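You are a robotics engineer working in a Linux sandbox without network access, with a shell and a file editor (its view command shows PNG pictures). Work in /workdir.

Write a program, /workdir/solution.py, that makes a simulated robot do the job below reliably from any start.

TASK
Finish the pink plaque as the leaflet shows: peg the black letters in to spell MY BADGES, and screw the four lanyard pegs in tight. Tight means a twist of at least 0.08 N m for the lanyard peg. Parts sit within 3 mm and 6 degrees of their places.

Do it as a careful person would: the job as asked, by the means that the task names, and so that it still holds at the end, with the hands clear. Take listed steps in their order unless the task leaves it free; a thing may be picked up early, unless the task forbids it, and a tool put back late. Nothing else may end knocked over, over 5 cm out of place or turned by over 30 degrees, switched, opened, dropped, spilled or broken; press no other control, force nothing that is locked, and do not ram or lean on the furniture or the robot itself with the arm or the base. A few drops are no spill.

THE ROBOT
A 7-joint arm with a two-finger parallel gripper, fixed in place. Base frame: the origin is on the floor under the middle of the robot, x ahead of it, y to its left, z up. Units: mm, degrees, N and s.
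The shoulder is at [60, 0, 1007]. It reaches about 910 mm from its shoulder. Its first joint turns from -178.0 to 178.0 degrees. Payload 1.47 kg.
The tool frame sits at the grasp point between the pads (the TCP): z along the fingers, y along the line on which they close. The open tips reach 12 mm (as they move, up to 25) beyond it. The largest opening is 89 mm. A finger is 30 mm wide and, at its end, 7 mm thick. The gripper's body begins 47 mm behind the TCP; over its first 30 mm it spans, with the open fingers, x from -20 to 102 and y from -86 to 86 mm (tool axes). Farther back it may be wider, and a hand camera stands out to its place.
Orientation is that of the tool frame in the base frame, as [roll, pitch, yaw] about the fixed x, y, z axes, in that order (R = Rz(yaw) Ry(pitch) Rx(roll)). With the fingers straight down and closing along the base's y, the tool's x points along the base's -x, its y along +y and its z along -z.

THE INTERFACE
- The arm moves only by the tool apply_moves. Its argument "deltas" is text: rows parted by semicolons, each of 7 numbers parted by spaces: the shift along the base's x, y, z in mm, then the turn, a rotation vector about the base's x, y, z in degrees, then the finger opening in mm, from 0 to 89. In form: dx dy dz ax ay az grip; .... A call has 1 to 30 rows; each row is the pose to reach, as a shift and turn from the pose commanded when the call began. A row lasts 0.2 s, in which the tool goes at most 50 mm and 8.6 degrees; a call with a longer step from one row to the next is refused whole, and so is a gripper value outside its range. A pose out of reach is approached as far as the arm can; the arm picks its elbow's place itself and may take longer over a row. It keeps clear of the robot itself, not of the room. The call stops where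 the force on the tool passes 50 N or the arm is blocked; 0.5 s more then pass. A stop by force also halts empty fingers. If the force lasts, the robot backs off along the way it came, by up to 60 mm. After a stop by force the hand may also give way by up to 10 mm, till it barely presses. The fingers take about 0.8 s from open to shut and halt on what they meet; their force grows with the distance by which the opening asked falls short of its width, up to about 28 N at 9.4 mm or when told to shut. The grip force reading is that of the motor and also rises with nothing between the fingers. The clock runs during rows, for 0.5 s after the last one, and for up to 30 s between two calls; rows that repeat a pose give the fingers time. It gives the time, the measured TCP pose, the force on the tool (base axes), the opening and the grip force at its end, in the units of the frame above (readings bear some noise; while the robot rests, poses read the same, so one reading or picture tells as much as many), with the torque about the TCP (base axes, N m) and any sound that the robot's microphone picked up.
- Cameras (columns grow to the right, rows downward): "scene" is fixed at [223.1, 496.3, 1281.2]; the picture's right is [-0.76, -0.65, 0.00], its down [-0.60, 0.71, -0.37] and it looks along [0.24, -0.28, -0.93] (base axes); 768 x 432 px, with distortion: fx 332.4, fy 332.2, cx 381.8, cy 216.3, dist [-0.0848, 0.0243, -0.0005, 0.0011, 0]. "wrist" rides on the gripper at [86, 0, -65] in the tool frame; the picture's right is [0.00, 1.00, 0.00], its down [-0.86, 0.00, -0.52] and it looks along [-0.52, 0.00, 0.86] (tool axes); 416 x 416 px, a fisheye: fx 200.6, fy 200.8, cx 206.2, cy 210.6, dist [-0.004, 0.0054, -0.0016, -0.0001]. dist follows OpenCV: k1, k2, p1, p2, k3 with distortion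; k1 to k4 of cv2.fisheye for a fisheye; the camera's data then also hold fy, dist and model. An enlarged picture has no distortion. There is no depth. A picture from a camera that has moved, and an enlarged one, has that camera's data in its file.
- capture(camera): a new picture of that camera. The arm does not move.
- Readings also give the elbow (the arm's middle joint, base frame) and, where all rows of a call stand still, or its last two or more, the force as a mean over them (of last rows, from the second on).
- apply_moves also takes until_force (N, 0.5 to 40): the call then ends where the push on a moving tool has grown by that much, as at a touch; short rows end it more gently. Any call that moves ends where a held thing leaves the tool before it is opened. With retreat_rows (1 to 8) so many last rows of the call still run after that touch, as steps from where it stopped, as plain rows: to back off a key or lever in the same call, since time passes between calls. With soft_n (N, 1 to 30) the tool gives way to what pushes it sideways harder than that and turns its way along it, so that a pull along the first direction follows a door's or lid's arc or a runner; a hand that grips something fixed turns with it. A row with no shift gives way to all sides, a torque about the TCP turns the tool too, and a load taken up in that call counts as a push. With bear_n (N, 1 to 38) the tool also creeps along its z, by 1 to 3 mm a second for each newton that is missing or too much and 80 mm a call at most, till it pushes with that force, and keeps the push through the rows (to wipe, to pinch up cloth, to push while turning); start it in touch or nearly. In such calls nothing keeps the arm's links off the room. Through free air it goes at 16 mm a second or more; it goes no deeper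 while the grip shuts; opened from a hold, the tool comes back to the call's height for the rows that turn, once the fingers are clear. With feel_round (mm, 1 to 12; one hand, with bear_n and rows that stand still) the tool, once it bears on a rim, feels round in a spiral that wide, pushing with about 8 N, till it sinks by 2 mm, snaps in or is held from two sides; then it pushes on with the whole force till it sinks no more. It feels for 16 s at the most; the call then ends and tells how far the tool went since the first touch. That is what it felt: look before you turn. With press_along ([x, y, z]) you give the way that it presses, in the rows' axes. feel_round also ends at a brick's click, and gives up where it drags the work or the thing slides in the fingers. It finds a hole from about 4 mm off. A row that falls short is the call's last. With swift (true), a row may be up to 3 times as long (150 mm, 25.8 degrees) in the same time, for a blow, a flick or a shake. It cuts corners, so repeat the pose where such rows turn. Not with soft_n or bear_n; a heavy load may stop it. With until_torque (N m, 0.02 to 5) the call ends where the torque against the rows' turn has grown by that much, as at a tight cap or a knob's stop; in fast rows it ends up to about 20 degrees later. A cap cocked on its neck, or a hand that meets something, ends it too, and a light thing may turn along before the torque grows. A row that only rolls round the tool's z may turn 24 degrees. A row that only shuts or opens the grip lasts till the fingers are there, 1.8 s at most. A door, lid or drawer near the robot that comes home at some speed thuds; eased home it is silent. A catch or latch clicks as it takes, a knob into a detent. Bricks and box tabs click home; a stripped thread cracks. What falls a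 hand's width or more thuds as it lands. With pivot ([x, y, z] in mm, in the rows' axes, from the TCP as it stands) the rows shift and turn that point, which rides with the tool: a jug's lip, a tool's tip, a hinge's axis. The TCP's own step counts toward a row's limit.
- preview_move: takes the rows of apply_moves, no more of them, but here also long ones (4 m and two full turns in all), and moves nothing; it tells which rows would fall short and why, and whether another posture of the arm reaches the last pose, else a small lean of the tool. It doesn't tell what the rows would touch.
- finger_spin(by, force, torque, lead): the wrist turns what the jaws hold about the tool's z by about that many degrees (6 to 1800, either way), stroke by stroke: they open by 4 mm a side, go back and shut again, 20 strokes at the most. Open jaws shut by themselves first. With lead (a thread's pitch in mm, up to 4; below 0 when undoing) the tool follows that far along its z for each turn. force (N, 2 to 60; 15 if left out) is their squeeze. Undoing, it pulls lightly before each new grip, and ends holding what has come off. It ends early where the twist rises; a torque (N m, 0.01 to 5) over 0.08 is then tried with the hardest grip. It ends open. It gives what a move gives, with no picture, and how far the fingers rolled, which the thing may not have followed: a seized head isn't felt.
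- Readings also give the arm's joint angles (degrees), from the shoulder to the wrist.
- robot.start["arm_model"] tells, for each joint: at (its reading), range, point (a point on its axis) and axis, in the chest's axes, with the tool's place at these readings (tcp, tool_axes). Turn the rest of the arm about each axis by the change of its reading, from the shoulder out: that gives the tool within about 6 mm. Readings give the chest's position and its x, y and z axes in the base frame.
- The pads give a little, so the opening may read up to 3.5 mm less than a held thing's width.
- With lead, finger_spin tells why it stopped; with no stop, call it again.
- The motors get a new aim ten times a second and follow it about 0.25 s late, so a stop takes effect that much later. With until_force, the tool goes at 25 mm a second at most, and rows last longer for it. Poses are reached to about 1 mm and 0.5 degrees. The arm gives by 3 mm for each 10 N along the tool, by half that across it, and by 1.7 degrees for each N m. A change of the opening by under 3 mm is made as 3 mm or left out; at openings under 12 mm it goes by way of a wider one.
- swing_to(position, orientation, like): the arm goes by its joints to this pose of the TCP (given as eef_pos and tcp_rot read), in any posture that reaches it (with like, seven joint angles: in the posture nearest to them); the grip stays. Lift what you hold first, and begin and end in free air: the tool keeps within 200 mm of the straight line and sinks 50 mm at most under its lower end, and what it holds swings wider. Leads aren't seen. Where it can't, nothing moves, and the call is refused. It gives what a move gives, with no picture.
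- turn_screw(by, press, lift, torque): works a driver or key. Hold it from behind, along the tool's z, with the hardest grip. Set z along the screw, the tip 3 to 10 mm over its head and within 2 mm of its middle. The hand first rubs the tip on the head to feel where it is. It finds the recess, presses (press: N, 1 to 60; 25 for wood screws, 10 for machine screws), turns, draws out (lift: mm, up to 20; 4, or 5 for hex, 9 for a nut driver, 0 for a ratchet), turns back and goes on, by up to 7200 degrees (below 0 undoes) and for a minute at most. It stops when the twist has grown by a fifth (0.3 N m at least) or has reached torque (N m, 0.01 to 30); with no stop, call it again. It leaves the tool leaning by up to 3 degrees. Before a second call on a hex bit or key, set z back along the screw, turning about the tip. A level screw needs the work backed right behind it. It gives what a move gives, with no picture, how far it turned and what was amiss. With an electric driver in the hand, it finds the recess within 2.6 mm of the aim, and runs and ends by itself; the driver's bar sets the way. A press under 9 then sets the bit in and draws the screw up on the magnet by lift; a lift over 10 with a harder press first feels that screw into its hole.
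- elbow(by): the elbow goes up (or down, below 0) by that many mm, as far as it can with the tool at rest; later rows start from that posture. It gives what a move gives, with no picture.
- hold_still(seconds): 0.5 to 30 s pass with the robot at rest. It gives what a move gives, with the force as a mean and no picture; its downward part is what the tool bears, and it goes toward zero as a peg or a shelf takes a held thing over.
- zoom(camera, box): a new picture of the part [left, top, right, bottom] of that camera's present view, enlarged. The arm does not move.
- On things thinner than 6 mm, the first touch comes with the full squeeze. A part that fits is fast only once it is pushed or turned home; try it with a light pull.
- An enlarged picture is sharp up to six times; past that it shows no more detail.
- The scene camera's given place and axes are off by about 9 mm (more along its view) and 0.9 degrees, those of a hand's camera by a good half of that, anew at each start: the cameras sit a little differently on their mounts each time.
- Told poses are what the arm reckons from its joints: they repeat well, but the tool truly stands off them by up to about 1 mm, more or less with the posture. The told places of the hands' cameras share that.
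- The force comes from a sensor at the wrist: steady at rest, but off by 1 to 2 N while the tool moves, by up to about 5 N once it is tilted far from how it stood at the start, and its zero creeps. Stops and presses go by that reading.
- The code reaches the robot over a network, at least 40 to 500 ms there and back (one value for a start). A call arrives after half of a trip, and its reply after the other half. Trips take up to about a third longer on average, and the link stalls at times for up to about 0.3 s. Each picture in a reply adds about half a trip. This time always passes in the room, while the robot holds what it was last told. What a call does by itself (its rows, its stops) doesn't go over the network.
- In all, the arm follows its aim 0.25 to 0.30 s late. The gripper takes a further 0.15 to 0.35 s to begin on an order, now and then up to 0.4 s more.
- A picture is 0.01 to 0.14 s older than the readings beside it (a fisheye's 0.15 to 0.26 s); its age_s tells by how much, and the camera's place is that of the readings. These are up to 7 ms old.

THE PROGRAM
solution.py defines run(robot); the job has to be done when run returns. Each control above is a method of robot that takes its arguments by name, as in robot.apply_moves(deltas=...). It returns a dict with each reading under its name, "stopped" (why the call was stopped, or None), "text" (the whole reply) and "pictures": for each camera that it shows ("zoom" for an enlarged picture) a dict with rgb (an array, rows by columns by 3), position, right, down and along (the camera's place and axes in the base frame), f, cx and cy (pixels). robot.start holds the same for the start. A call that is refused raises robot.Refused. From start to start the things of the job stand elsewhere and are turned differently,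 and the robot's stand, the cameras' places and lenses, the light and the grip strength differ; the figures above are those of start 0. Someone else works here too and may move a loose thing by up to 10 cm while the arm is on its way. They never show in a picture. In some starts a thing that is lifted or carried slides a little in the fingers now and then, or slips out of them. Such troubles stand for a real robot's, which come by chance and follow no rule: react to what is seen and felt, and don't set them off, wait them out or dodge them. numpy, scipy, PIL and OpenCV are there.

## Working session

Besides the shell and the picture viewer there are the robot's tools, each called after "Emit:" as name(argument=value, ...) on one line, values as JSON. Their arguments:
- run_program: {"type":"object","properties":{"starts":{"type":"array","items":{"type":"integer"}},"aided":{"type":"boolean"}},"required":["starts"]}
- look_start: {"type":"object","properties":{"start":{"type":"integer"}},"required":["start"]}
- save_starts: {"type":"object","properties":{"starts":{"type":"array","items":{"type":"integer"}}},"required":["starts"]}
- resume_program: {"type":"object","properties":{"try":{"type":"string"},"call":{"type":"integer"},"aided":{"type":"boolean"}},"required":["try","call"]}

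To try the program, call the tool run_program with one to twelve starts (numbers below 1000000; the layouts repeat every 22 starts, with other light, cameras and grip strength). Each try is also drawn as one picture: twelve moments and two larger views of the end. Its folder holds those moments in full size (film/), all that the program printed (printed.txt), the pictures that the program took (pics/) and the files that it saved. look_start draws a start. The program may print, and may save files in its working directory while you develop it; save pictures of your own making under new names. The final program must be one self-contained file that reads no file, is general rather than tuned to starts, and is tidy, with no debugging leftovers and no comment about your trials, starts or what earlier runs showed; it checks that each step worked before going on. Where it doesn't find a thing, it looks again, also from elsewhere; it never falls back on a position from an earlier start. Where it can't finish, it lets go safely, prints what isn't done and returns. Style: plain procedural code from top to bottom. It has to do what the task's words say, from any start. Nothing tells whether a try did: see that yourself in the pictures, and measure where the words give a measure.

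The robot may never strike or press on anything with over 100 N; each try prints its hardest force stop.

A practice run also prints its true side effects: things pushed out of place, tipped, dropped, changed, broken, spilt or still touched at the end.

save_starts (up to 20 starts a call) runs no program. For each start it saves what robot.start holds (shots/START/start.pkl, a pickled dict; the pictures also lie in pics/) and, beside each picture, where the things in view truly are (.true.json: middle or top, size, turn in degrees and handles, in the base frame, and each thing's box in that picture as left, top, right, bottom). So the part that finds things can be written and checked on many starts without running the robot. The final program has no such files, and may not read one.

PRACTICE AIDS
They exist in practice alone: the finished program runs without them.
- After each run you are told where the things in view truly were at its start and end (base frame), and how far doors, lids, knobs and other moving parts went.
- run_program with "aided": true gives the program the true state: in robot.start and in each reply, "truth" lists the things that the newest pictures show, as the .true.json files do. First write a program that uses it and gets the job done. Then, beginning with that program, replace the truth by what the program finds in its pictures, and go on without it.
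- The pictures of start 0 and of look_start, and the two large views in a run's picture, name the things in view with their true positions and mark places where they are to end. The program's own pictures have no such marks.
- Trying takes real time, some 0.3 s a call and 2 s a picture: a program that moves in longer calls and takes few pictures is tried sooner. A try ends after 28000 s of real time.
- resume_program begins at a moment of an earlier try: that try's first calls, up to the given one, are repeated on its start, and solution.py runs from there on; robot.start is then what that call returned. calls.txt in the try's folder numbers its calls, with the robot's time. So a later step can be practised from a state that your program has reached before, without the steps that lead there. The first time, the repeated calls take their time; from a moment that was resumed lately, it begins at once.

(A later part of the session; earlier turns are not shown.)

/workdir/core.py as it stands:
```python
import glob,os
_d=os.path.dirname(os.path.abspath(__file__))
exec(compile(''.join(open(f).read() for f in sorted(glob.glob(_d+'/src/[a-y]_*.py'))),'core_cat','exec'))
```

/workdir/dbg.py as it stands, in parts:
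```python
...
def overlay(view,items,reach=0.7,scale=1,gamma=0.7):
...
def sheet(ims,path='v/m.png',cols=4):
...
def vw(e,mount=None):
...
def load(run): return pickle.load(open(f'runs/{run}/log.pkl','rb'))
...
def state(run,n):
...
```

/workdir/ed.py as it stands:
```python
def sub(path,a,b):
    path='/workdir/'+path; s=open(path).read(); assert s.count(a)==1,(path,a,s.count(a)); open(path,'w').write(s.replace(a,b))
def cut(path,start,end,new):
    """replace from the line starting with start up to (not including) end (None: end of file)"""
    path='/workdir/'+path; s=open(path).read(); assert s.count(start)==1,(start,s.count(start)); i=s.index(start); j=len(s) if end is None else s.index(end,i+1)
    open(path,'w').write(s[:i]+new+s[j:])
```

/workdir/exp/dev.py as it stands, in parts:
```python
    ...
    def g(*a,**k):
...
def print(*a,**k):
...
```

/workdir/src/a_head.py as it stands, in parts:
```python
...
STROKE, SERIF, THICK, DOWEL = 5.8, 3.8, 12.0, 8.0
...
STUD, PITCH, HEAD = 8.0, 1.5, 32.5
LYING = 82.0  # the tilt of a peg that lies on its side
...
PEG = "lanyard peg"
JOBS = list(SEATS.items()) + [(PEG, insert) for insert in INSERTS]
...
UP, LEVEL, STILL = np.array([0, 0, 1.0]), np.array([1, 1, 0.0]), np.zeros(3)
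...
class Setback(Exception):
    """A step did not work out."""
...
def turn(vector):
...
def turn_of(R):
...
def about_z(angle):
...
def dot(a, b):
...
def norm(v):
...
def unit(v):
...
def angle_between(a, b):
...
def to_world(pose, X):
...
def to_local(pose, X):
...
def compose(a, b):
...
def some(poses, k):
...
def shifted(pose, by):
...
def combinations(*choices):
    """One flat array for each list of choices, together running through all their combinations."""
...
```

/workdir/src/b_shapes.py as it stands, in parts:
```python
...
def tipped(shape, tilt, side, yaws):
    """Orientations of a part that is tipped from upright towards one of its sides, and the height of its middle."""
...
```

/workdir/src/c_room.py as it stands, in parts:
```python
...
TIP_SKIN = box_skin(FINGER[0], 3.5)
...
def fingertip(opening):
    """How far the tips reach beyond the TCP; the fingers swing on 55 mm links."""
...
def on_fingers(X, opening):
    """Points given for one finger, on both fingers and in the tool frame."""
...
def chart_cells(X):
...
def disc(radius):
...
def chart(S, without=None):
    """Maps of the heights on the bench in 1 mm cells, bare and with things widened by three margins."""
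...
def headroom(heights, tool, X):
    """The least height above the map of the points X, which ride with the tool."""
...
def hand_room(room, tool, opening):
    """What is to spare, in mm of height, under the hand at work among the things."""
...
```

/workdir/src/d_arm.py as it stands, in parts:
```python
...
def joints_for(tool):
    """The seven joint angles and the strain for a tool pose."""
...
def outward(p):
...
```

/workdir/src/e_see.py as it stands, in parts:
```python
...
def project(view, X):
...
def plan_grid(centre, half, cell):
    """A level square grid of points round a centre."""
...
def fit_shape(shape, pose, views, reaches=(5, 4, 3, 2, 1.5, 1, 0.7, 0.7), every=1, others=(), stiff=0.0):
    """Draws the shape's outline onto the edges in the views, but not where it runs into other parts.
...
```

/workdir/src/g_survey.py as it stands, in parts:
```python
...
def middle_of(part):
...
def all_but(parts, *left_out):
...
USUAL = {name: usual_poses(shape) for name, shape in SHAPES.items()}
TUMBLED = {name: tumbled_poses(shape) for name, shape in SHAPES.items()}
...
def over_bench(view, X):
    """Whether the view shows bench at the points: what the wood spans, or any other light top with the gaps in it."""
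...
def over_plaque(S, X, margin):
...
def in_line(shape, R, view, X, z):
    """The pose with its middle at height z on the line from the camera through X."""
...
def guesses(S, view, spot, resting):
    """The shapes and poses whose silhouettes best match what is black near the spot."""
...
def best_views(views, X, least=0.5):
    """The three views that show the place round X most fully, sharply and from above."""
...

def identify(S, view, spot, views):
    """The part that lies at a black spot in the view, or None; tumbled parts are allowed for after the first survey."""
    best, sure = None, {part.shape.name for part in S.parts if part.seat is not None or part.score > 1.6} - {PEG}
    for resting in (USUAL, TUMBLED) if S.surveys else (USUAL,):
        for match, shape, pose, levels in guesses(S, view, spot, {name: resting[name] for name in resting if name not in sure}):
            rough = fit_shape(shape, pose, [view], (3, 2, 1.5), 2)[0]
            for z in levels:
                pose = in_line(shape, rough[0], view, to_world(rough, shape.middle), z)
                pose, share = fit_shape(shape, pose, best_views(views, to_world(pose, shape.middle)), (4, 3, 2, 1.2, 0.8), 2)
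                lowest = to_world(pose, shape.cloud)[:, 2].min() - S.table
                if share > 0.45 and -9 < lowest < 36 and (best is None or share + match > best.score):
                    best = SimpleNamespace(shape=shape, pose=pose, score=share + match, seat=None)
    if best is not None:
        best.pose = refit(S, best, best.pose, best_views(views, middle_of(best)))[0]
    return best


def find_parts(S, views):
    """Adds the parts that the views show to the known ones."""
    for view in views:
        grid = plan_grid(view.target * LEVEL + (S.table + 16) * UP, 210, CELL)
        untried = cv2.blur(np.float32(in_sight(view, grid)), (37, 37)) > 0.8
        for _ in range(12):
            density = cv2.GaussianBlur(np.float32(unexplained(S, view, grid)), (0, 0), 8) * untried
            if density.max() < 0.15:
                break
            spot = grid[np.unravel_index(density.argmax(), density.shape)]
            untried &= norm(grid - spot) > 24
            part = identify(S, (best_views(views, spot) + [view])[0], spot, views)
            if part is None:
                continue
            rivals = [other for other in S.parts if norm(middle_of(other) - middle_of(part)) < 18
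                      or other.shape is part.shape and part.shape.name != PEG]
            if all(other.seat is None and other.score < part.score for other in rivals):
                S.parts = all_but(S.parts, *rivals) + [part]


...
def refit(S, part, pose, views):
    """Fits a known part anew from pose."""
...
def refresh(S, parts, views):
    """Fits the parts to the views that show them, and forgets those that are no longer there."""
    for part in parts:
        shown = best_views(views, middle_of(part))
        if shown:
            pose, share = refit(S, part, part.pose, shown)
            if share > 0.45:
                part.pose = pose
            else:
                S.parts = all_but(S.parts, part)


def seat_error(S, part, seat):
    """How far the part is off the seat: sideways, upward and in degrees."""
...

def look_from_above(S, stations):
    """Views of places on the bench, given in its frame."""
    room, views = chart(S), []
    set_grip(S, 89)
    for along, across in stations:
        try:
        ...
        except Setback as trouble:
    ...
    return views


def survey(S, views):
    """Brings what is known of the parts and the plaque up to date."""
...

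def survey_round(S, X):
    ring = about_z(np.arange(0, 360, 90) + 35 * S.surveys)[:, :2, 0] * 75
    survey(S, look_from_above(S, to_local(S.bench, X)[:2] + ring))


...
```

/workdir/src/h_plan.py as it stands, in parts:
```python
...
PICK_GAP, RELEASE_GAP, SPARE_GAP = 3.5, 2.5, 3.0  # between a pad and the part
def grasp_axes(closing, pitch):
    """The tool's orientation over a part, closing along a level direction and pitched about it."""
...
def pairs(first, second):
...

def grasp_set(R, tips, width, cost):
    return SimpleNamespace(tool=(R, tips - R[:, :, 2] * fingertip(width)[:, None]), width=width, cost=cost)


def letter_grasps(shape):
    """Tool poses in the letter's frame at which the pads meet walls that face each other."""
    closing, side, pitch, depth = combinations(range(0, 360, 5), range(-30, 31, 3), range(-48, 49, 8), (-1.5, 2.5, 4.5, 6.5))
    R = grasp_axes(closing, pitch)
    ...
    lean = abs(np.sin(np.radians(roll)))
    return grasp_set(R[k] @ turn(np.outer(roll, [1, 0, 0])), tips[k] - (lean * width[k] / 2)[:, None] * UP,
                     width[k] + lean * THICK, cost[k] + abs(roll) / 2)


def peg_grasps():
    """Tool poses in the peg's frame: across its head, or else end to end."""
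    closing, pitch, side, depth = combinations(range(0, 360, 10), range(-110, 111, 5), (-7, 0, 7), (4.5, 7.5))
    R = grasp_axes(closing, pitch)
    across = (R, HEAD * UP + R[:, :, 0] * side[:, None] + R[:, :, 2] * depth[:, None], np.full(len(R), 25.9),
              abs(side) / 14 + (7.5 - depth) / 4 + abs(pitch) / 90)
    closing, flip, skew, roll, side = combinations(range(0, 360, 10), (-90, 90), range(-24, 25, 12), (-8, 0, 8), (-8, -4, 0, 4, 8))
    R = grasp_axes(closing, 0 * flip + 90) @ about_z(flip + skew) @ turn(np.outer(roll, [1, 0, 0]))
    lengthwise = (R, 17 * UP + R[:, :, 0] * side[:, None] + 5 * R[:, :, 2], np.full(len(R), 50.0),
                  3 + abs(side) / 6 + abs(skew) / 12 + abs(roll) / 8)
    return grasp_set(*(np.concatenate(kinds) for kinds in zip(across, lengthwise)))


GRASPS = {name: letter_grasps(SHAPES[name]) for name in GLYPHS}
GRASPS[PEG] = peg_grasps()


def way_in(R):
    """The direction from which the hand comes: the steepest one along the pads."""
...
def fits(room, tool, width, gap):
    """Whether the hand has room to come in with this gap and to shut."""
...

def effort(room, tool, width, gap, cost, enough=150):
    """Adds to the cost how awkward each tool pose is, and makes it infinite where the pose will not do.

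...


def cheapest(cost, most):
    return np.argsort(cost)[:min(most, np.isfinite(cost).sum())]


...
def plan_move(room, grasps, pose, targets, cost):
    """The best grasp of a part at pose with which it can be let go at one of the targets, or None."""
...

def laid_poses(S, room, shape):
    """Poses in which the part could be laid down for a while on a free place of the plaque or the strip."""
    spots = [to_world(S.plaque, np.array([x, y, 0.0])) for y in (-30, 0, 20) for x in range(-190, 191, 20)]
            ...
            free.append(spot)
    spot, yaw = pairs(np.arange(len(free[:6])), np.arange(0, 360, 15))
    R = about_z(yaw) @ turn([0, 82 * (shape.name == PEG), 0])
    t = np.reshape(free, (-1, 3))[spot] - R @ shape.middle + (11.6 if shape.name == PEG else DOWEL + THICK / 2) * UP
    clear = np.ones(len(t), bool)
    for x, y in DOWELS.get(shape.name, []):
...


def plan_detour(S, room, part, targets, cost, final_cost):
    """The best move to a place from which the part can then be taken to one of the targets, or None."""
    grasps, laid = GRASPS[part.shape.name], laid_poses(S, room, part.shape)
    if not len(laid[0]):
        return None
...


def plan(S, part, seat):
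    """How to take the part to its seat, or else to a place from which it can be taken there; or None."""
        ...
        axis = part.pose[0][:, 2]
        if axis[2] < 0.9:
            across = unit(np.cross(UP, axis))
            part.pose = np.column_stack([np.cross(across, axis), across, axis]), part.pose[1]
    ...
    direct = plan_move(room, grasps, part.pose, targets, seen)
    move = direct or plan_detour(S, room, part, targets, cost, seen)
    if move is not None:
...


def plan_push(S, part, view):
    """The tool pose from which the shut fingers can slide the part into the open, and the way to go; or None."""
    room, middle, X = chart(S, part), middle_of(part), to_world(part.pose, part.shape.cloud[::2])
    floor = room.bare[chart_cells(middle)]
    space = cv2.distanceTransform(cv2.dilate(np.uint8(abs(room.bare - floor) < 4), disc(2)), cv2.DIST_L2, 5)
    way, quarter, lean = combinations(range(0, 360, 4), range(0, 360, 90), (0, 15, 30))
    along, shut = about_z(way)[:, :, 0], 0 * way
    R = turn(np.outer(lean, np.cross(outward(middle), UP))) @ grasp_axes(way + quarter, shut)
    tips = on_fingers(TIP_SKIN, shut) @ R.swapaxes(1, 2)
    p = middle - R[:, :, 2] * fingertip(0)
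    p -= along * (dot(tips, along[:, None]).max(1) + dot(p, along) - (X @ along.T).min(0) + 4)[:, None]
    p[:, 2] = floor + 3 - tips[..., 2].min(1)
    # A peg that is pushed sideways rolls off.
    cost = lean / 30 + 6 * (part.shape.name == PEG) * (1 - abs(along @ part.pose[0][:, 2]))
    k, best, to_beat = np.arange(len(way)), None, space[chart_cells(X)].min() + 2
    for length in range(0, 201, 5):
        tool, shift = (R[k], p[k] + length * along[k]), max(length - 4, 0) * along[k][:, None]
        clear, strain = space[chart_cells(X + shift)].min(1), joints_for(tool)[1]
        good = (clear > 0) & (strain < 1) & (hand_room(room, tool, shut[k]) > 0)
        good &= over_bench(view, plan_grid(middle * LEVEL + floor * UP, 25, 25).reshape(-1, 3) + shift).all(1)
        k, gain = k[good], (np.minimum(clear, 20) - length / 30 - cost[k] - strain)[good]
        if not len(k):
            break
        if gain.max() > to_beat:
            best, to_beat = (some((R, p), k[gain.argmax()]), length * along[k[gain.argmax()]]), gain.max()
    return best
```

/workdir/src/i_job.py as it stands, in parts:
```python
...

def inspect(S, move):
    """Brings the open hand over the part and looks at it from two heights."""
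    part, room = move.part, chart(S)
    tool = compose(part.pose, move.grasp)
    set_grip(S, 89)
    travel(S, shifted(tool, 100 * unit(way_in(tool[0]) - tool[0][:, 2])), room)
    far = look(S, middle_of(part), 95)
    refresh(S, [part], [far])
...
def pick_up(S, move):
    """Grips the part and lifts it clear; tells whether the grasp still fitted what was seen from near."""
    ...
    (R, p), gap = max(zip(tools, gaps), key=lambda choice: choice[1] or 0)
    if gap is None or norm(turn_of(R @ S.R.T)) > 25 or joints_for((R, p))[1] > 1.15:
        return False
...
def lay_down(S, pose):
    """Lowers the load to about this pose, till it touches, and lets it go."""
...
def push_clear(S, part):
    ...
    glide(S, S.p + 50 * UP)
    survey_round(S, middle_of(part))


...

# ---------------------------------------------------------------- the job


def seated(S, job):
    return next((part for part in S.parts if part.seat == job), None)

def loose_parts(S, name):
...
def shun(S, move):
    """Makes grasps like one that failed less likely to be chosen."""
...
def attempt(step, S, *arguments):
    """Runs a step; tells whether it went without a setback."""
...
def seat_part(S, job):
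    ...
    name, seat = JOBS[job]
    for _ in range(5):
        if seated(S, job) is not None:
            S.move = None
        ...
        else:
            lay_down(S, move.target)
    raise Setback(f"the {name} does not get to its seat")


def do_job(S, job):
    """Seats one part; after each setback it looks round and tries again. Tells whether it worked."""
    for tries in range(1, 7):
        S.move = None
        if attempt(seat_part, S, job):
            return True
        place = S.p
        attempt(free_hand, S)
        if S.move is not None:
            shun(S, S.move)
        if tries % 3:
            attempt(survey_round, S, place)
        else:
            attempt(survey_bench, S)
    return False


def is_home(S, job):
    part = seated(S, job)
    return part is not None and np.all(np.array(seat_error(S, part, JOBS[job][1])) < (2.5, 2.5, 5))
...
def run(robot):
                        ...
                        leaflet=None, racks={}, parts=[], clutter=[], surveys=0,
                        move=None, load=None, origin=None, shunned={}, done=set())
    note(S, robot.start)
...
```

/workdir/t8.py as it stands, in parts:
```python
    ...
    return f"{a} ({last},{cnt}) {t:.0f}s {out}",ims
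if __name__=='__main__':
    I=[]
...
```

```bash
cd /workdir && cat > t7.py <<'E'
"""first survey of logged runs, offline"""
from dbg import *
import sys
from multiprocessing import Pool
def crop(v,items,P,label):
    u=project(v,P[None])[0]*3; r=3*v.f*50/norm(v.pose[1]-P); M=np.float32([[120/r,0,120-u[0]*120/r],[0,120/r,120-u[1]*120/r]])
    im=cv2.warpAffine(overlay(v,items,0.8,3),M,(240,240),flags=cv2.INTER_AREA); cv2.putText(im,label,(3,15),0,0.5,(0,0,255),1); return im
def one(run):
    LOG,_=load(run); S=state(run,1); S.surveys=int(sys.argv[1])
    es=[e for e in LOG[:30] if e['tag'] in('look_from_above','survey')][:14]
    views=[vw(e) for e in es]; old=S.parts; S.parts=[]; t=time.time(); find_parts(S,views); t=time.time()-t
    out=[]; ims=[]
    for p in S.parts:
        d,q=min([(norm(middle_of(p)-middle_of(q)),q) for q in old if q.shape is p.shape]+[(999,p)],key=lambda a:a[0])
        a=angle_between(p.pose[0][:,2],q.pose[0][:,2]) if p.shape.name==PEG else norm(turn_of(p.pose[0]@q.pose[0].T))
        if d>2 or p.score<1.3 or a>10:
            out.append(f"{p.shape.name[0]} {np.round(middle_of(p))} d{d:.0f} a{a:.0f} tilt{angle_between(p.pose[0][:,2],UP):.0f} s{p.score:.2f}")
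            v=best_views(views,middle_of(p))[0]; ims+=[crop(v,[(p.shape,p.pose)],middle_of(p),run[4:]+' new'),crop(v,[(q.shape,q.pose)] if d<60 else [],middle_of(p),'old')]
    return f"{run} {''.join(sorted(p.shape.name[0] for p in S.parts))} {t:.0f}s {out}",ims
if __name__=='__main__':
    I=[]
    with Pool(2) as P:
        for r,ims in P.imap(one,sys.argv[2:]): print(r,flush=True); I+=ims
    if I: sheet(I,cols=6)
E
export OMP_NUM_THREADS=1 OPENBLAS_NUM_THREADS=1; timeout 560 python3 t7.py 1 017_start{7,16,18,9} | cut -c1-250
```

```text
017_start7 ABDEGMSYllll 123s ['S [257. 274. 747.] d7 a2 tilt3 s1.69']
017_start16 ABDEGMSYlllll 98s ['l [305. 637. 774.] d581 a116 tilt161 s1.04']
017_start18 ABDEGMSYllll 125s ['D [358. 115. 747.] d5 a5 tilt12 s1.81', 'l [575. -35. 751.] d82 a63 tilt84 s1.12']
017_start9 ABDEGMSYllll 146s ['l [780.  82. 748.] d3 a0 tilt83 s1.64']
```

View /workdir/v/m.png

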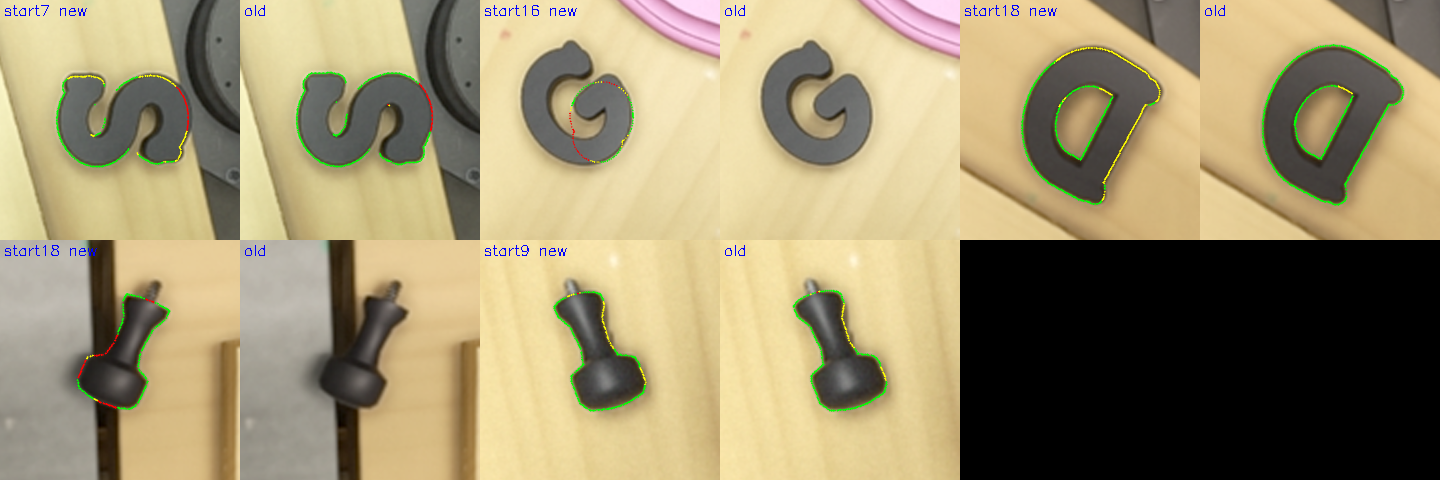

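```bash
cd /workdir && cat > p.py <<'E'
from ed import *
cut('src/g_survey.py','def identify(','def find_parts(','''def identify(S, view, spot, views):
    """The part that lies at a black spot in the view, or None; tumbled parts are allowed for after the first survey."""
    best, sure = None, {part.shape.name for part in S.parts if part.seat is not None or part.score > 1.6} - {PEG}
    for resting, least in ((USUAL, 0.45), (TUMBLED, 0.6)):
        for match, shape, pose, levels in guesses(S, view, spot, {name: resting[name] for name in resting if name not in sure}):
            rough = fit_shape(shape, pose, [view], (3, 2, 1.5), 2)[0]
            for z in levels:
                pose = in_line(shape, rough[0], view, to_world(rough, shape.middle), z)
                pose, share = fit_shape(shape, pose, best_views(views, to_world(pose, shape.middle)), (4, 3, 2, 1.2, 0.8), 2)
                lowest = to_world(pose, shape.cloud)[:, 2].min() - S.table
                if share > least and -9 < lowest < 36 and (best is None or share + match > best.score):
                    best = SimpleNamespace(shape=shape, pose=pose, score=share + match, seat=None)
        if not S.surveys or best is not None and best.score > 1.55:
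            break
    if best is not None:
        best.pose = refit(S, best, best.pose, best_views(views, middle_of(best)))[0]
    return best


''')
sub('src/h_plan.py','range(-48, 49, 8), (-1.5','range(-64, 65, 8), (-1.5')
sub('src/h_plan.py','''    return grasp_set(R[k] @ turn(np.outer(roll, [1, 0, 0])), tips[k] - (lean * width[k] / 2)[:, None] * UP,
                     width[k] + lean * THICK, cost[k] + abs(roll) / 2)
''','''    front = (R[k] @ turn(np.outer(roll, [1, 0, 0])), tips[k] - (lean * width[k] / 2)[:, None] * UP,
             width[k] + lean * THICK, cost[k] + abs(roll) / 2)
    back = (np.diag([1, 1, -1]) @ front[0] * [-1, 1, 1], THICK * UP + front[1] * [1, 1, -1], *front[2:])
    return grasp_set(front, back)
''')
cut('src/h_plan.py','def grasp_set(','def letter_grasps(','''def grasp_set(*kinds):
    R, tips, width, cost = (np.concatenate(column) for column in zip(*kinds))
    return SimpleNamespace(tool=(R, tips - R[:, :, 2] * fingertip(width)[:, None]), width=width, cost=cost)


''')
cut('src/h_plan.py','def peg_grasps(','GRASPS = {','''def peg_grasps():
    """Tool poses in the peg's frame: across its head, or else across its foot or end to end."""
    closing, pitch, side, depth = combinations(range(0, 360, 10), range(-110, 111, 5), (-7, 0, 7), (4.5, 7.5))
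    R = grasp_axes(closing, pitch)
    head = (R, HEAD * UP + R[:, :, 0] * side[:, None] + R[:, :, 2] * depth[:, None], np.full(len(R), 25.9),
            abs(side) / 14 + (7.5 - depth) / 4 + abs(pitch) / 90)
    R = grasp_axes(*combinations(range(0, 360, 10), range(115, 246, 5)))
    foot = (R, 1.5 * UP + 6 * R[:, :, 2], np.full(len(R), 17.9), np.full(len(R), 4.0))
    closing, flip, skew, roll, side = combinations(range(0, 360, 10), (-90, 90), range(-24, 25, 12), (-8, 0, 8), (-8, -4, 0, 4, 8))
    R = grasp_axes(closing, 0 * flip + 90) @ about_z(flip + skew) @ turn(np.outer(roll, [1, 0, 0]))
    lengthwise = (R, 17 * UP + R[:, :, 0] * side[:, None] + 5 * R[:, :, 2], np.full(len(R), 50.0),
                  3 + abs(side) / 6 + abs(skew) / 12 + abs(roll) / 8)
    return grasp_set(head, foot, lengthwise)


''')
cut('src/h_plan.py','def effort(','def cheapest(','''def lean_cost(R):
    lean = angle_between(R[..., 2], -UP)
    return np.where(lean < 75, (lean / 40) ** 2, np.inf)


def effort(room, tool, width, gap, cost, enough=150):
    """Adds to the cost how awkward each tool pose is, and makes it infinite where the pose will not do.

    The poses are tried from the cheapest on, till there are enough good ones."""
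    tips = headroom(room.tight, tool, on_fingers(np.array([(-15, 7, 0), (15, 7, 0.0)]), width + 2 * gap))
    cost, total = np.where(tips > 0, cost + lean_cost(tool[0]), np.inf), np.full(len(cost), np.inf)
    k = np.isfinite(cost)
    strain = np.maximum(*(joints_for(shifted(some(tool, k), back * way_in(tool[0][k])))[1] for back in (0, 40)))
    cost[k] += np.where(strain < 1, 2 * strain ** 2, np.inf)
    order = cheapest(cost, len(cost))
    for k in np.array_split(order, len(order) // 200 + 1):
        k = k[fits(room, some(tool, k), width[k], gap)]
        total[k] = cost[k] + 1.5 * ~fits(room, some(tool, k), width[k], gap + SPARE_GAP)
        if np.isfinite(total).sum() >= enough:
            break
    return total


''')
sub('src/h_plan.py','''def laid_poses(S, room, shape):
    """Poses in which the part could be laid down for a while on a free place of the plaque or the strip."""''','''def laid_poses(S, room, shape, tilt, side=0):
    """Poses in which the part, tipped so, could be laid down for a while on a free place of the plaque or the strip."""''')
cut('src/h_plan.py','    spot, yaw = pairs(np.arange(len(free[:6]))','    clear = np.ones','''    R, height = tipped(shape, tilt, side, np.arange(0, 360, 15))
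    spot, k = pairs(np.arange(len(free[:6])), np.arange(len(R)))
    R, t = R[k], np.reshape(free, (-1, 3))[spot] - R[k] @ shape.middle + height * UP
''')
sub('src/h_plan.py','laid_poses(S, room, part.shape)\n','laid_poses(S, room, part.shape, LYING * (part.shape.name == PEG))\n')
sub('src/h_plan.py','''def plan(S, part, seat):''','''def plan_turn(S, room, part, cost):
    """A move that leaves a tumbled part as nearly upright as can be, or at least out in the open; or None."""
    grasps, now = GRASPS[part.shape.name], angle_between(part.pose[0][:, 2], UP)
    in_the_open = over_plaque(S, middle_of(part), -30) and to_local(S.plaque, middle_of(part))[1] < 20
    for tilt in (LYING, 100, 115, 180) if part.shape.name == PEG else (0, 35, 65, 90, 180):
        if tilt > now + (-30 if in_the_open or now < 120 else 60):
            break
        moves = []
        for side in part.shape.sides[:None if tilt % 180 else 1]:
            laid = laid_poses(S, room, part.shape, tilt, side)
            if len(laid[0]):
                R = laid[0][0] @ grasps.tool[0]
                moves.append(plan_move(room, grasps, part.pose, laid, np.where(abs(R[:, 2, 1]) < 0.3, cost + lean_cost(R), np.inf)))
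        if any(moves):
            return min(filter(None, moves), key=lambda move: move.cost)
    return None


def plan(S, part, seat):''')
sub('src/h_plan.py','move = direct or plan_detour(S, room, part, targets, cost, seen)','move = direct or plan_detour(S, room, part, targets, cost, seen) or plan_turn(S, room, part, cost)')
sub('src/h_plan.py','''        if axis[2] < 0.9:
''','''        if abs(axis[2]) < 0.9:
''')
E
python3 p.py; cat > t9.py <<'E'
"""offline: chains of moves for tumbled parts"""
from dbg import *
import sys
from multiprocessing import Pool
def settle(S,shape,pose,floor):
    tilt=angle_between(pose[0][:,2],UP); R=pose[0]; m=to_world(pose,shape.middle)
    goal=(LYING if tilt<125 else 180) if shape.name==PEG else 0 if tilt<72 else 90 if tilt<108 else 180
    if abs(goal-tilt)>1: R=turn(unit(np.cross(UP,R[:,2]))*(goal-tilt))@R
    h=((shape.middle-shape.cloud)@R[2]).max()
    return R,m*LEVEL+(floor+h)*UP-R@shape.middle
def one(seed):
    rng=np.random.default_rng(seed); k=rng.choice([11,14,7,2,9,12,15,16,17,18,19,20]); S=state(f'017_start{k}',1); job=rng.integers(12); name,seat=JOBS[job]
    for j in range(job):
        p=loose_parts(S,JOBS[j][0])[0]; p.seat=j; p.pose=compose(S.plaque,(np.eye(3),JOBS[j][1]))
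    if not loose_parts(S,name): return 'skip'
    part=loose_parts(S,name)[0]; shape=part.shape; room=chart(S,part); tilt=180 if name==PEG else rng.choice([90,180,180,55])
    R,h=tipped(shape,tilt,rng.choice(shape.sides),rng.uniform(0,360)); a,b=middle_of(part),to_world(S.plaque,seat)
    for _ in range(500):
        m=a+rng.uniform()*(b-a)+rng.normal(0,30,3); fl=room.bare[chart_cells(m)]; pose=R,m*LEVEL+(fl+h)*UP-R@shape.middle; X=to_world(pose,shape.cloud)
        if abs(room.tight[chart_cells(X)]-fl).max()<1: break
    else: return 'skip'
    part.pose=pose; out=f"{seed} st{k} {name[0]} {np.round(to_local(S.bench,middle_of(part)))} {tilt}:"; t=time.time()
    for n in range(6):
        move=plan(S,part,seat)
        if move is None: out+=' NONE'; break
        lean=[round(angle_between((P[0]@move.grasp[0])[:,2],-UP)) for P in (part.pose,move.target)]
        if move.final: out+=f' final{lean}'; break
        out+=f" {angle_between(move.target[0][:,2],UP):.0f}{lean}"; part.pose=settle(S,shape,move.target,to_world(move.target,shape.cloud)[:,2].min())
    return out+f" {time.time()-t:.0f}s"
if __name__=='__main__':
    print({n[0]:len(g.cost) for n,g in GRASPS.items()})
    with Pool(2) as P:
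        for r in P.imap(one,range(int(sys.argv[1]),int(sys.argv[2]))): print(r,flush=True)
E
export OMP_NUM_THREADS=1 OPENBLAS_NUM_THREADS=1; time timeout 560 python3 t9.py 0 40
```

```text
{'M': 30520, 'Y': 25500, 'B': 29508, 'A': 16668, 'D': 33292, 'G': 54296, 'E': 29296, 'S': 40376, 'l': 16092}
0 st19 S [-233. -217.    6.] 180: 90[16, 74] final[27, 64] 3s
1 st12 E [  -2. -175.   41.] 55: final[55, 0] 1s
2 st19 A [ 196. -131.   30.] 90: NONE 1s
3 st18 Y [-43. -61.  45.] 90: final[39, 56] 0s
4 st17 l [ 247. -108.   17.] 180: 115[15, 50] final[47, 35] 1s
5 st17 l [ 127. -130.   33.] 180: 100[55, 25] 82[3, 3] final[47, 35] 1s
6 st12 E [  -9. -170.   22.] 180: 90[32, 58] 0[50, 40] final[0, 0] 7s
7 st20 S [135. -50.  25.] 180: 90[16, 74] 0[67, 24] final[8, 8] 7s
8 st17 A [ 85. -56.  45.] 90: NONE 2s
9 st12 l [107. -48.  36.] 180: 100[55, 25] 82[3, 3] final[47, 35] 2s
skip
11 st14 Y [ 126. -286.   17.] 55: final[32, 24] 0s
12 st16 A [108. -43.  44.] 55: 0[23, 32] final[0, 0] 3s
13 st19 l [ 97. -42.  37.] 180: 100[55, 25] final[15, 70] 1s
14 st14 l [   8. -102.   18.] 180: 100[55, 25] 82[3, 3] final[47, 35] 2s
15 st20 l [ 110. -131.   17.] 180: 100[55, 25] 82[3, 3] final[47, 35] 2s
16 st15 E [165.  44.  44.] 55: 0[24, 32] final[8, 8] 3s
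17 st17 l [184. -99.  17.] 180: 100[25, 55] final[47, 35] 1s
18 st19 D [42. 51. 40.] 90: 0[26, 64] final[0, 0] 3s
19 st16 G [-244.    2.   25.] 180: 90[24, 66] 0[58, 32] final[8, 8] 7s
20 st19 A [46.  8. 25.] 180: NONE 2s
21 st2 l [ 312. -113.   18.] 180: 100[50, 31] 82[10, 10] final[12, 70] 1s
22 st18 D [ 66. -36.  25.] 180: 90[32, 58] final[66, 24] 4s
23 st11 l [  48. -277.   18.] 180: 115[5, 60] final[47, 35] 1s
24 st9 A [ 99. -20.  34.] 55: final[7, 48] 0s
25 st15 Y [-70.  58.  44.] 55: final[39, 16] 1s
26 st19 G [-226. -158.   22.] 180: 90[24, 66] 0[58, 32] final[0, 0] 6s
27 st11 l [  68. -244.   18.] 180: 100[50, 30] 82[3, 3] final[47, 35] 2s
28 st16 l [114. -67.  37.] 180: 100[50, 30] 82[3, 3] final[47, 35] 1s
29 st20 M [-98.  11.  25.] 180: 90[24, 66] 0[66, 24] final[0, 0] 8s
30 st14 B [-83. -46.  44.] 55: 0[23, 32] final[0, 0] 3s
31 st15 l [177. -65.  37.] 180: 100[15, 65] final[47, 35] 1s
32 st19 Y [ -8. -51.  36.] 55: final[40, 16] 0s
33 st19 G [-36. -39.  25.] 180: 90[24, 66] final[66, 24] 4s
34 st11 M [-106.  -37.   45.] 90: 0[28, 64] final[16, 16] 3s
35 st14 D [59. 41. 40.] 55: final[47, 8] 0s
36 st9 B [-282. -150.   22.] 180: 90[32, 58] final[58, 32] 4s
37 st14 l [-203.  -62.   37.] 180: 100[20, 60] final[47, 35] 1s
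38 st7 G [-338. -109.    6.] 180: 90[24, 66] final[58, 32] 3s
39 st20 E [ -19. -195.   36.] 90: 0[51, 41] final[16, 16] 2s
real	0m53.124s
user	1m37.223s
sys	0m1.907s
```

```bash
cd /workdir && grep -n "PUSH\|STOP" runs/018_start32/trace.txt | head -8 | cut -c1-220; grep -n "PUSH\|STOP" runs/018_start35/trace.txt | head -8| cut -c1-220; grep -h "MOVE" runs/017_*/trace.txt | grep lanyard | sed 's/.*pitch \([-0-9.]*\).*/\1/' | sort -n | uniq -c | tr '\n' ';'; cat near.py
```

```text
61:[424s #64 c225] MOVE A None PUSH
62:[433s #65 c229] PUSH [530.5, 24.3, 754.2] ([572.0, 18.5, 767.4], [-24.8, 3.5, 0.0], [2.0, 26.0, 0.0, 119.0, 0.0, 35.0, 10.0])
63:[443s #65 c234]   STOP in push_clear short by [-0.2, 0.1, 13.0] F [-1.0, -0.4, 0.5]
67:[472s #70 c250] MOVE A None PUSH
68:[481s #71 c254] PUSH [531.1, 24.2, 754.4] ([572.5, 18.3, 767.4], [-24.8, 3.5, 0.0], [2.0, 26.0, 0.0, 119.0, 0.0, 36.0, 10.0])
69:[492s #71 c259]   STOP in push_clear short by [0.2, -0.0, 12.9] F [-0.5, -0.2, -0.2]
74:[590s #86 c312] MOVE A None PUSH
75:[599s #87 c316] PUSH [530.5, 24.3, 753.8] ([572.0, 18.4, 767.4], [-24.8, 3.5, 0.0], [2.0, 26.0, 0.0, 119.0, 0.0, 35.0, 10.0])
119:[761s #100 c379] MOVE S None PUSH
120:[767s #101 c381] PUSH [457.7, 315.6, 760.8] None
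124:[791s #106 c393] MOVE S None PUSH
125:[797s #107 c395] PUSH [457.6, 315.6, 760.7] None
130:[906s #122 c447] MOVE S None PUSH
131:[913s #123 c449] PUSH [457.6, 315.8, 760.7] None
135:[934s #128 c461] MOVE S None PUSH
136:[940s #129 c463] PUSH [457.5, 315.5, 761.1] None
      2 -82.0;      1 -75.0;      2 -57.0;      1 -50.0;      7 -45.0;      9 -40.0;     13 -35.0;      2 -30.0;      1 -20.0;      1 -0.0;      5 0.0;      2 45.0;      6 70.0;      6 75.0;      1 80.0;      3 82.0;      2 90.0;      1 95.0;      1 100.0;"""usage: near.py run:x,y,z[:count[:last]] ... crops of the last logged views that show a place"""
from dbg import *
import sys
ims=[]
for a in sys.argv[1:]:
    run,p,*n=a.split(':'); P=np.array(p.split(','),float); LOG,_=load(run); got=0; want=int(n[0]) if n else 2
    for i in range(int(n[1]) if len(n)>1 else len(LOG)-1,-1,-1):
        v=vw(LOG[i]); ring=about_z(np.arange(0,360,45))[:,:,0]*40+P
        if in_sight(v,ring).all():
            u=project(v,P[None])[0]; r=v.f*55/norm(v.pose[1]-P); M=np.float32([[150/r,0,150-u[0]*150/r],[0,150/r,150-u[1]*150/r]])
            im=cv2.warpAffine(overlay(v,[]),M,(300,300),flags=cv2.INTER_CUBIC); cv2.putText(im,f'{run[4:]} #{i}',(3,15),0,0.5,(0,0,255),1); ims.append(im); got+=1
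            if got==want: break
sheet(ims,cols=6)
```

```bash
cd /workdir && cat > p.py <<'E'
from ed import *
sub('src/h_plan.py','''    return np.where(lean < 75, (lean / 40) ** 2, np.inf)''','''    return np.where(lean < 68, (lean / 40) ** 2 + (np.maximum(lean - 50, 0) / 6) ** 2, np.inf)''')
cut('src/h_plan.py','def plan_turn(','def plan(S','''def plan_turn(S, room, part, cost):
    """A move that leaves a tumbled part as nearly upright as can be, or at least out in the open; or None."""
    grasps, peg, now = GRASPS[part.shape.name], part.shape.name == PEG, angle_between(part.pose[0][:, 2], UP)
    tilts = [tilt for tilt in ((LYING, 100, 115) if peg else (0, 35, 72, 90)) if tilt < now - 30]
    for tilt in tilts + [180] * (now > 120 and not over_plaque(S, middle_of(part), -30)):
        moves = []
        for side in [0] if peg or tilt % 180 == 0 else range(0, 360, 30):
            laid = laid_poses(S, room, part.shape, tilt, side)
            if len(laid[0]):
                R = laid[0][0] @ grasps.tool[0]
                level = abs(R[:, 2, 1]) < 0.3
                moves.append(plan_move(room, grasps, part.pose, laid, np.where(level, cost + lean_cost(R), np.inf)))
        if any(moves):
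            return min(filter(None, moves), key=lambda move: move.cost)
    return None


''')
cut('src/h_plan.py','def plan_push(',None,'''def plan_push(S, part, view):
    """The tool pose from which the shut fingers can slide the part into the open, and the way to go; or None."""
    room, middle, X = chart(S, part), middle_of(part), to_world(part.pose, part.shape.cloud[::2])
    floor, axis = room.bare[chart_cells(middle)], part.pose[0][:, 2]
    space = cv2.distanceTransform(cv2.dilate(np.uint8(abs(room.bare - floor) < 4), disc(2)), cv2.DIST_L2, 5)
    way, quarter, lean = combinations(range(0, 360, 4), range(0, 360, 90), (0, 15, 30))
    along, shut = about_z(way)[:, :, 0], 0 * way
    R = turn(np.outer(lean, np.cross(outward(middle), UP))) @ grasp_axes(way + quarter, shut)
    tips = on_fingers(TIP_SKIN, shut) @ R.swapaxes(1, 2)
    p = middle - R[:, :, 2] * fingertip(0)
    p -= along * (dot(tips, along[:, None]).max(1) + dot(p, along) - (X @ along.T).min(0) + 4)[:, None]
    p[:, 2] = max(floor + 3, X[:, 2].max() - 18) - tips[..., 2].min(1)
    cost, to_beat = lean / 30, space[chart_cells(X)].min() + 2
    if part.shape.name == PEG:
        # A peg that is pushed sideways rolls off.
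        cost += 6 * (1 - abs(along @ axis))
    elif abs(axis[2]) < 0.5:
        # A letter on edge is pushed over onto its back.
        cost, to_beat = cost + 60 * (1 + along @ unit(axis * LEVEL)), -20
    k, best = np.arange(len(way)), None
    for length in range(0, 201, 5):
        tool, shift = (R[k], p[k] + length * along[k]), max(length - 4, 0) * along[k][:, None]
        clear, strain = space[chart_cells(X + shift)].min(1), joints_for(tool)[1]
        good = (clear > 0) & (strain < 1) & (hand_room(room, tool, shut[k]) > 0)
        good &= over_bench(view, plan_grid(middle * LEVEL + floor * UP, 25, 25).reshape(-1, 3) + shift).all(1)
        k, gain = k[good], (np.minimum(clear, 20) - length / 30 - cost[k] - strain)[good]
        if not len(k):
            break
        if length >= 20 and gain.max() > to_beat:
            best, to_beat = (some((R, p), k[gain.argmax()]), length * along[k[gain.argmax()]]), gain.max()
    return best


''')
E
python3 p.py; export OMP_NUM_THREADS=1 OPENBLAS_NUM_THREADS=1; time timeout 560 python3 t9.py 0 70; python3 near.py 018_start32:530,24,754:2:65 018_start35:457,315,760:2:101
```

```text
{'M': 30520, 'Y': 25500, 'B': 29508, 'A': 16668, 'D': 33292, 'G': 54296, 'E': 29296, 'S': 40376, 'l': 16092}
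0 st19 S [-233. -217.    6.] 180: 90[48, 43] final[50, 40] 5s
1 st12 E [  -2. -175.   41.] 55: final[55, 0] 1smultiprocessing.pool.RemoteTraceback: 
"""
Traceback (most recent call last):
  File "/workdir/t9.py", line 24, in one
    move=plan(S,part,seat)
  File "core_cat", line 1390, in plan
  File "core_cat", line 1363, in plan_turn
TypeError: can't multiply sequence by non-int of type 'numpy.bool'
"""

The above exception was the direct cause of the following exception:

Traceback (most recent call last):
  File "/workdir/t9.py", line 33, in <module>
    for r in P.imap(one,range(int(sys.argv[1]),int(sys.argv[2]))): print(r,flush=True)
             ~~~~~~^^^^^^^^^^^^^^^^^^^^^^^^^^^^^^^^^^^^^^^^^^^^^^
TypeError: can't multiply sequence by non-int of type 'numpy.bool'

real	0m10.274s
user	0m13.611s
sys	0m1.295s
```

View /workdir/v/m.png

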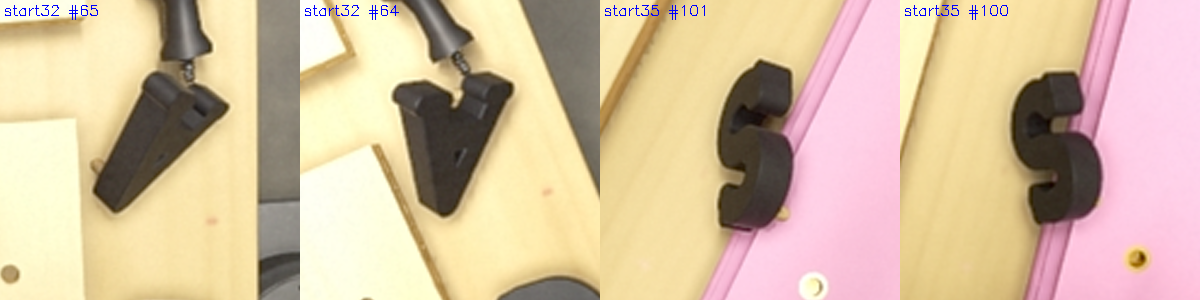

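```bash
cd /workdir && cat > p.py <<'E'
from ed import *
sub('src/h_plan.py','''    for tilt in tilts + [180] * (now > 120 and not over_plaque(S, middle_of(part), -30)):
''','''    if now > 120 and not over_plaque(S, middle_of(part), -30):
        tilts.append(180)
    for tilt in tilts:
''')
E
python3 p.py; export OMP_NUM_THREADS=1 OPENBLAS_NUM_THREADS=1; time timeout 560 python3 t9.py 0 70 | awk '{printf "%s | ", $0} NR%2==0 {print ""}'; grep "BENCH\|SURVEY" runs/018_start32/trace.txt | head -4
```

```text
{'M': 30520, 'Y': 25500, 'B': 29508, 'A': 16668, 'D': 33292, 'G': 54296, 'E': 29296, 'S': 40376, 'l': 16092} | 0 st19 S [-233. -217.    6.] 180: 90[48, 43] final[50, 40] 5s | 
1 st12 E [  -2. -175.   41.] 55: final[55, 0] 1s | 2 st19 A [ 196. -131.   30.] 90: NONE 2s | 
3 st18 Y [-43. -61.  45.] 90: final[39, 56] 0s | 4 st17 l [ 247. -108.   17.] 180: 115[15, 50] final[47, 35] 1s | 
5 st17 l [ 127. -130.   33.] 180: 100[50, 30] 82[3, 3] final[47, 35] 1s | 6 st12 E [  -9. -170.   22.] 180: 72[64, 44] 0[50, 40] final[0, 0] 8s | 
7 st20 S [135. -50.  25.] 180: 72[64, 44] 0[54, 40] final[8, 8] 8s | 8 st17 A [ 85. -56.  45.] 90: NONE 2s | 
9 st12 l [107. -48.  36.] 180: 100[50, 30] 82[3, 3] final[47, 35] 1s | skip | 
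11 st14 Y [ 126. -286.   17.] 55: final[32, 24] 0s | 12 st16 A [108. -43.  44.] 55: 0[23, 32] final[0, 0] 3s | 
13 st19 l [ 97. -42.  37.] 180: 100[50, 30] 82[3, 3] final[47, 35] 1s | 14 st14 l [   8. -102.   18.] 180: 100[50, 30] 82[3, 3] final[47, 35] 1s | 
15 st20 l [ 110. -131.   17.] 180: 100[50, 30] 82[3, 3] final[47, 35] 1s | 16 st15 E [165.  44.  44.] 55: 0[24, 32] final[8, 8] 3s | 
17 st17 l [184. -99.  17.] 180: 100[25, 55] final[42, 40] 1s | 18 st19 D [42. 51. 40.] 90: 0[26, 64] final[0, 0] 3s | 
19 st16 G [-244.    2.   25.] 180: 72[64, 44] 0[50, 40] final[8, 8] 8s | 20 st19 A [46.  8. 25.] 180: 72[56, 52] final[58, 32] 4s | 
21 st2 l [ 312. -113.   18.] 180: 100[50, 31] 82[10, 10] final[17, 65] 1s | 22 st18 D [ 66. -36.  25.] 180: 72[64, 44] final[58, 32] 5s | 
23 st11 l [  48. -277.   18.] 180: 115[5, 60] final[47, 35] 1s | 24 st9 A [ 99. -20.  34.] 55: final[7, 48] 0s | 
25 st15 Y [-70.  58.  44.] 55: final[39, 16] 1s | 26 st19 G [-226. -158.   22.] 180: 72[64, 44] 0[50, 40] final[0, 0] 8s | 
27 st11 l [  68. -244.   18.] 180: 100[50, 30] 82[3, 3] final[47, 35] 1s | 28 st16 l [114. -67.  37.] 180: 100[50, 30] 82[3, 3] final[47, 35] 1s | 
29 st20 M [-98.  11.  25.] 180: 72[56, 52] 0[42, 48] final[0, 0] 7s | 30 st14 B [-83. -46.  44.] 55: 0[23, 32] final[0, 0] 3s | 
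31 st15 l [177. -65.  37.] 180: 100[15, 65] final[47, 35] 1s | 32 st19 Y [ -8. -51.  36.] 55: final[40, 16] 0s | 
33 st19 G [-36. -39.  25.] 180: 90[48, 42] final[58, 32] 7s | 34 st11 M [-106.  -37.   45.] 90: 0[28, 64] final[16, 16] 2s | 
35 st14 D [59. 41. 40.] 55: final[47, 8] 0s | 36 st9 B [-282. -150.   22.] 180: 90[40, 50] final[34, 56] 6s | 
37 st14 l [-203.  -62.   37.] 180: 100[20, 60] final[47, 35] 1s | 38 st7 G [-338. -109.    6.] 180: 90[48, 42] final[58, 32] 6s | 
39 st20 E [ -19. -195.   36.] 90: 0[51, 41] final[16, 16] 2s | 40 st15 l [-112.  -56.   37.] 180: 100[50, 31] 82[3, 3] final[47, 35] 1s | 
41 st16 l [ 364. -218.   18.] 180: 100[50, 30] 82[3, 3] final[47, 35] 1s | 42 st14 l [ 63. -61.  37.] 180: 100[50, 30] 82[3, 3] final[47, 35] 1s | 
43 st15 S [ 42. -45.  25.] 180: 72[64, 44] 0[50, 40] final[16, 16] 7s | 44 st17 Y [-110.   47.   44.] 55: 0[15, 40] final[0, 0] 3s | 
45 st20 E [ 98. -41.  25.] 180: 72[64, 44] final[66, 24] 4s | 46 st15 l [ 351. -102.   34.] 180: 115[10, 55] final[47, 35] 1s | 
47 st14 l [  59. -158.   34.] 180: 100[50, 31] 82[3, 3] final[47, 35] 1s | 48 st14 D [-126. -254.    6.] 180: 90[48, 42] final[37, 56] 6s | 
49 st11 D [ 99. -49.  40.] 55: 0[31, 24] final[16, 16] 3s | 50 st18 l [386.  39.  18.] 180: 100[40, 41] 82[10, 10] final[42, 40] 1s | 
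51 st9 l [320.  57.  18.] 180: 100[50, 31] 82[3, 3] final[47, 35] 1s | 52 st20 S [-167. -272.    6.] 180: 90[48, 42] 0[50, 40] final[8, 8] 8s | 
53 st18 M [-208.   -6.   25.] 180: 72[56, 52] final[66, 24] 5s | 54 st2 B [-155.  -10.   25.] 180: 72[56, 52] final[39, 56] 4s | 
55 st20 l [  -4. -117.   17.] 180: 100[50, 30] 82[3, 3] final[47, 35] 1s | 56 st9 l [-148.  -19.   37.] 180: 100[50, 31] 82[8, 8] final[47, 35] 1s | 
57 st11 l [-90. -47.  37.] 180: 100[50, 30] 82[3, 3] final[47, 35] 1s | 58 st15 A [ 172. -129.   22.] 180: 72[64, 44] 0[50, 40] final[0, 0] 6s | 
59 st18 S [ -92. -166.   22.] 180: 72[64, 45] 0[43, 49] final[0, 0] 9s | 60 st7 A [ 66. -51.  25.] 180: 90[40, 50] 0[50, 40] final[0, 0] 6s | 
61 st12 D [ 97. -34.  40.] 55: final[47, 8] 1s | 62 st12 S [-248. -284.    6.] 180: 72[64, 45] 0[50, 40] final[0, 0] 8s | 
63 st12 E [  65. -164.   41.] 55: final[55, 0] 1s | 64 st15 l [ 352. -142.   34.] 180: 180[0, 0] 100[25, 55] final[47, 35] 1s | 
65 st7 M [-181.   48.   25.] 180: 72[56, 53] final[42, 48] 5s | 66 st20 l [305. -75.  17.] 180: 100[50, 30] 82[3, 3] final[47, 35] 1s | 
67 st18 D [  77. -137.   22.] 180: 72[64, 46] final[66, 24] 4s | 68 st12 G [-50. -29.  25.] 180: 72[64, 46] 0[50, 40] final[0, 0] 7s | 
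69 st11 E [ 68. -41.  25.] 180: 72[64, 44] final[58, 32] 3s | [101s #22 c67] SURVEY 14 ABDEGMSYllll [] True [564.7, 351.3, 759.2]
[101s #22 c67] BENCH ABDEGMSYllll ['strip'] True
[185s #29 c96] SURVEY 4 ABDEGMSYllll ['strip'] True [564.2, 351.4, 759.2]
[387s #60 c208] SURVEY 4 AB*DEGM*SY*llll ['strip'] True [564.7, 351.5, 759.3]
real	1m54.294s
user	3m38.062s
sys	0m2.742s
```

```bash
cd /workdir && cat > p.py <<'E'
from ed import *
sub('src/g_survey.py','''def survey_round(S, X):
    ring = about_z(np.arange(0, 360, 90) + 35 * S.surveys)[:, :2, 0] * 75
    survey(S, look_from_above(S, to_local(S.bench, X)[:2] + ring))
''','''def survey_round(S, X, doubtful=None):
    """Looks at a place from four sides; the doubtful part is made out afresh."""
    ring = about_z(np.arange(0, 360, 90) + 35 * S.surveys)[:, :2, 0] * 75
    views = look_from_above(S, to_local(S.bench, X)[:2] + ring)
    S.parts = all_but(S.parts, doubtful)
    survey(S, views)
''')
sub('src/i_job.py','''    """Brings the open hand over the part and looks at it from two heights."""''','''    """Brings the open hand over the part and looks at it from two heights; tells whether it is turned as was thought."""''')
sub('src/i_job.py','''    tool = compose(part.pose, move.grasp)
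    stops =''','''    tool = compose(part.pose, move.grasp)
    if norm(turn_of(tool[0] @ S.R.T)) > 25:
        return False
    stops =''')
sub('src/i_job.py','''        S.parts = all_but(S.parts, part)
        raise Setback("it is not where it was")
''','''        S.parts = all_but(S.parts, part)
        raise Setback("it is not where it was")
    return norm(turn_of(part.pose[0] @ move.grasp[0] @ S.R.T)) < 25
''')
sub('src/i_job.py','''    if gap is None or norm(turn_of(R @ S.R.T)) > 25 or joints_for((R, p))[1] > 1.15:''','''    if gap is None or joints_for((R, p))[1] > 1.15:''')
sub('src/i_job.py','''    survey_round(S, middle_of(part))
''','''    survey_round(S, middle_of(part), part)
''')
sub('src/i_job.py','''    for _ in range(5):
        if seated''','''    for _ in range(8):
        if seated''')
sub('src/i_job.py','''        inspect(S, move)
        if not pick_up(S, move):
            continue
''','''        if not (inspect(S, move) and pick_up(S, move)):
            continue
''')
sub('src/i_job.py','''            lay_down(S, move.target)
''','''            lay_down(S, move.target)
            survey_round(S, middle_of(move.part), move.part)
''')
cut('src/i_job.py','def do_job(','def is_home(','''def do_job(S, job):
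    """Seats one part; after each setback it looks round and tries again. Tells whether it worked."""
    for _ in range(min(6, MOST_SETBACKS - S.setbacks[job])):
        S.move = None
        if attempt(seat_part, S, job):
            return True
        S.setbacks[job] += 1
        place = S.p
        attempt(free_hand, S)
        if S.move is not None:
            shun(S, S.move)
        if S.setbacks[job] % 3:
            attempt(survey_round, S, place, S.move and S.move.part)
        else:
            attempt(survey_bench, S)
    return False


''')
sub('src/i_job.py','''# ---------------------------------------------------------------- the job

''','''# ---------------------------------------------------------------- the job

MOST_SETBACKS = 9  # for one part

''')
sub('src/i_job.py','shunned={}, done=set())','shunned={}, setbacks=[0] * len(JOBS), done=set())')
E
python3 p.py; grep -h "BENCH" runs/01[3478]_*/trace.txt | grep "c[0-9][0-9]\]" | sed 's/.*BENCH//' | sort | uniq -c; grep -L "block" runs/01[3478]_*/trace.txt;  python3 - <<'E'
import json
for k in range(22):
    t=json.load(open(f'/workdir/shots/{k}/pics/000_scene.true.json'))['things']
    print(k,[(x['name'][:12],[round(v) for v in (x.get('middle') or x.get('top'))]) for x in t if 'block' in x['name']],end='; ')
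E
```

```text
      1  ABDEGMSYlll ['strip', 'block'] True
     22  ABDEGMSYllll ['strip', 'block'] True
      1  ABDEGMSYllll ['strip'] True
0 []; 1 []; Traceback (most recent call last):
  File "<stdin>", line 4, in <module>
TypeError: 'NoneType' object is not iterable
```

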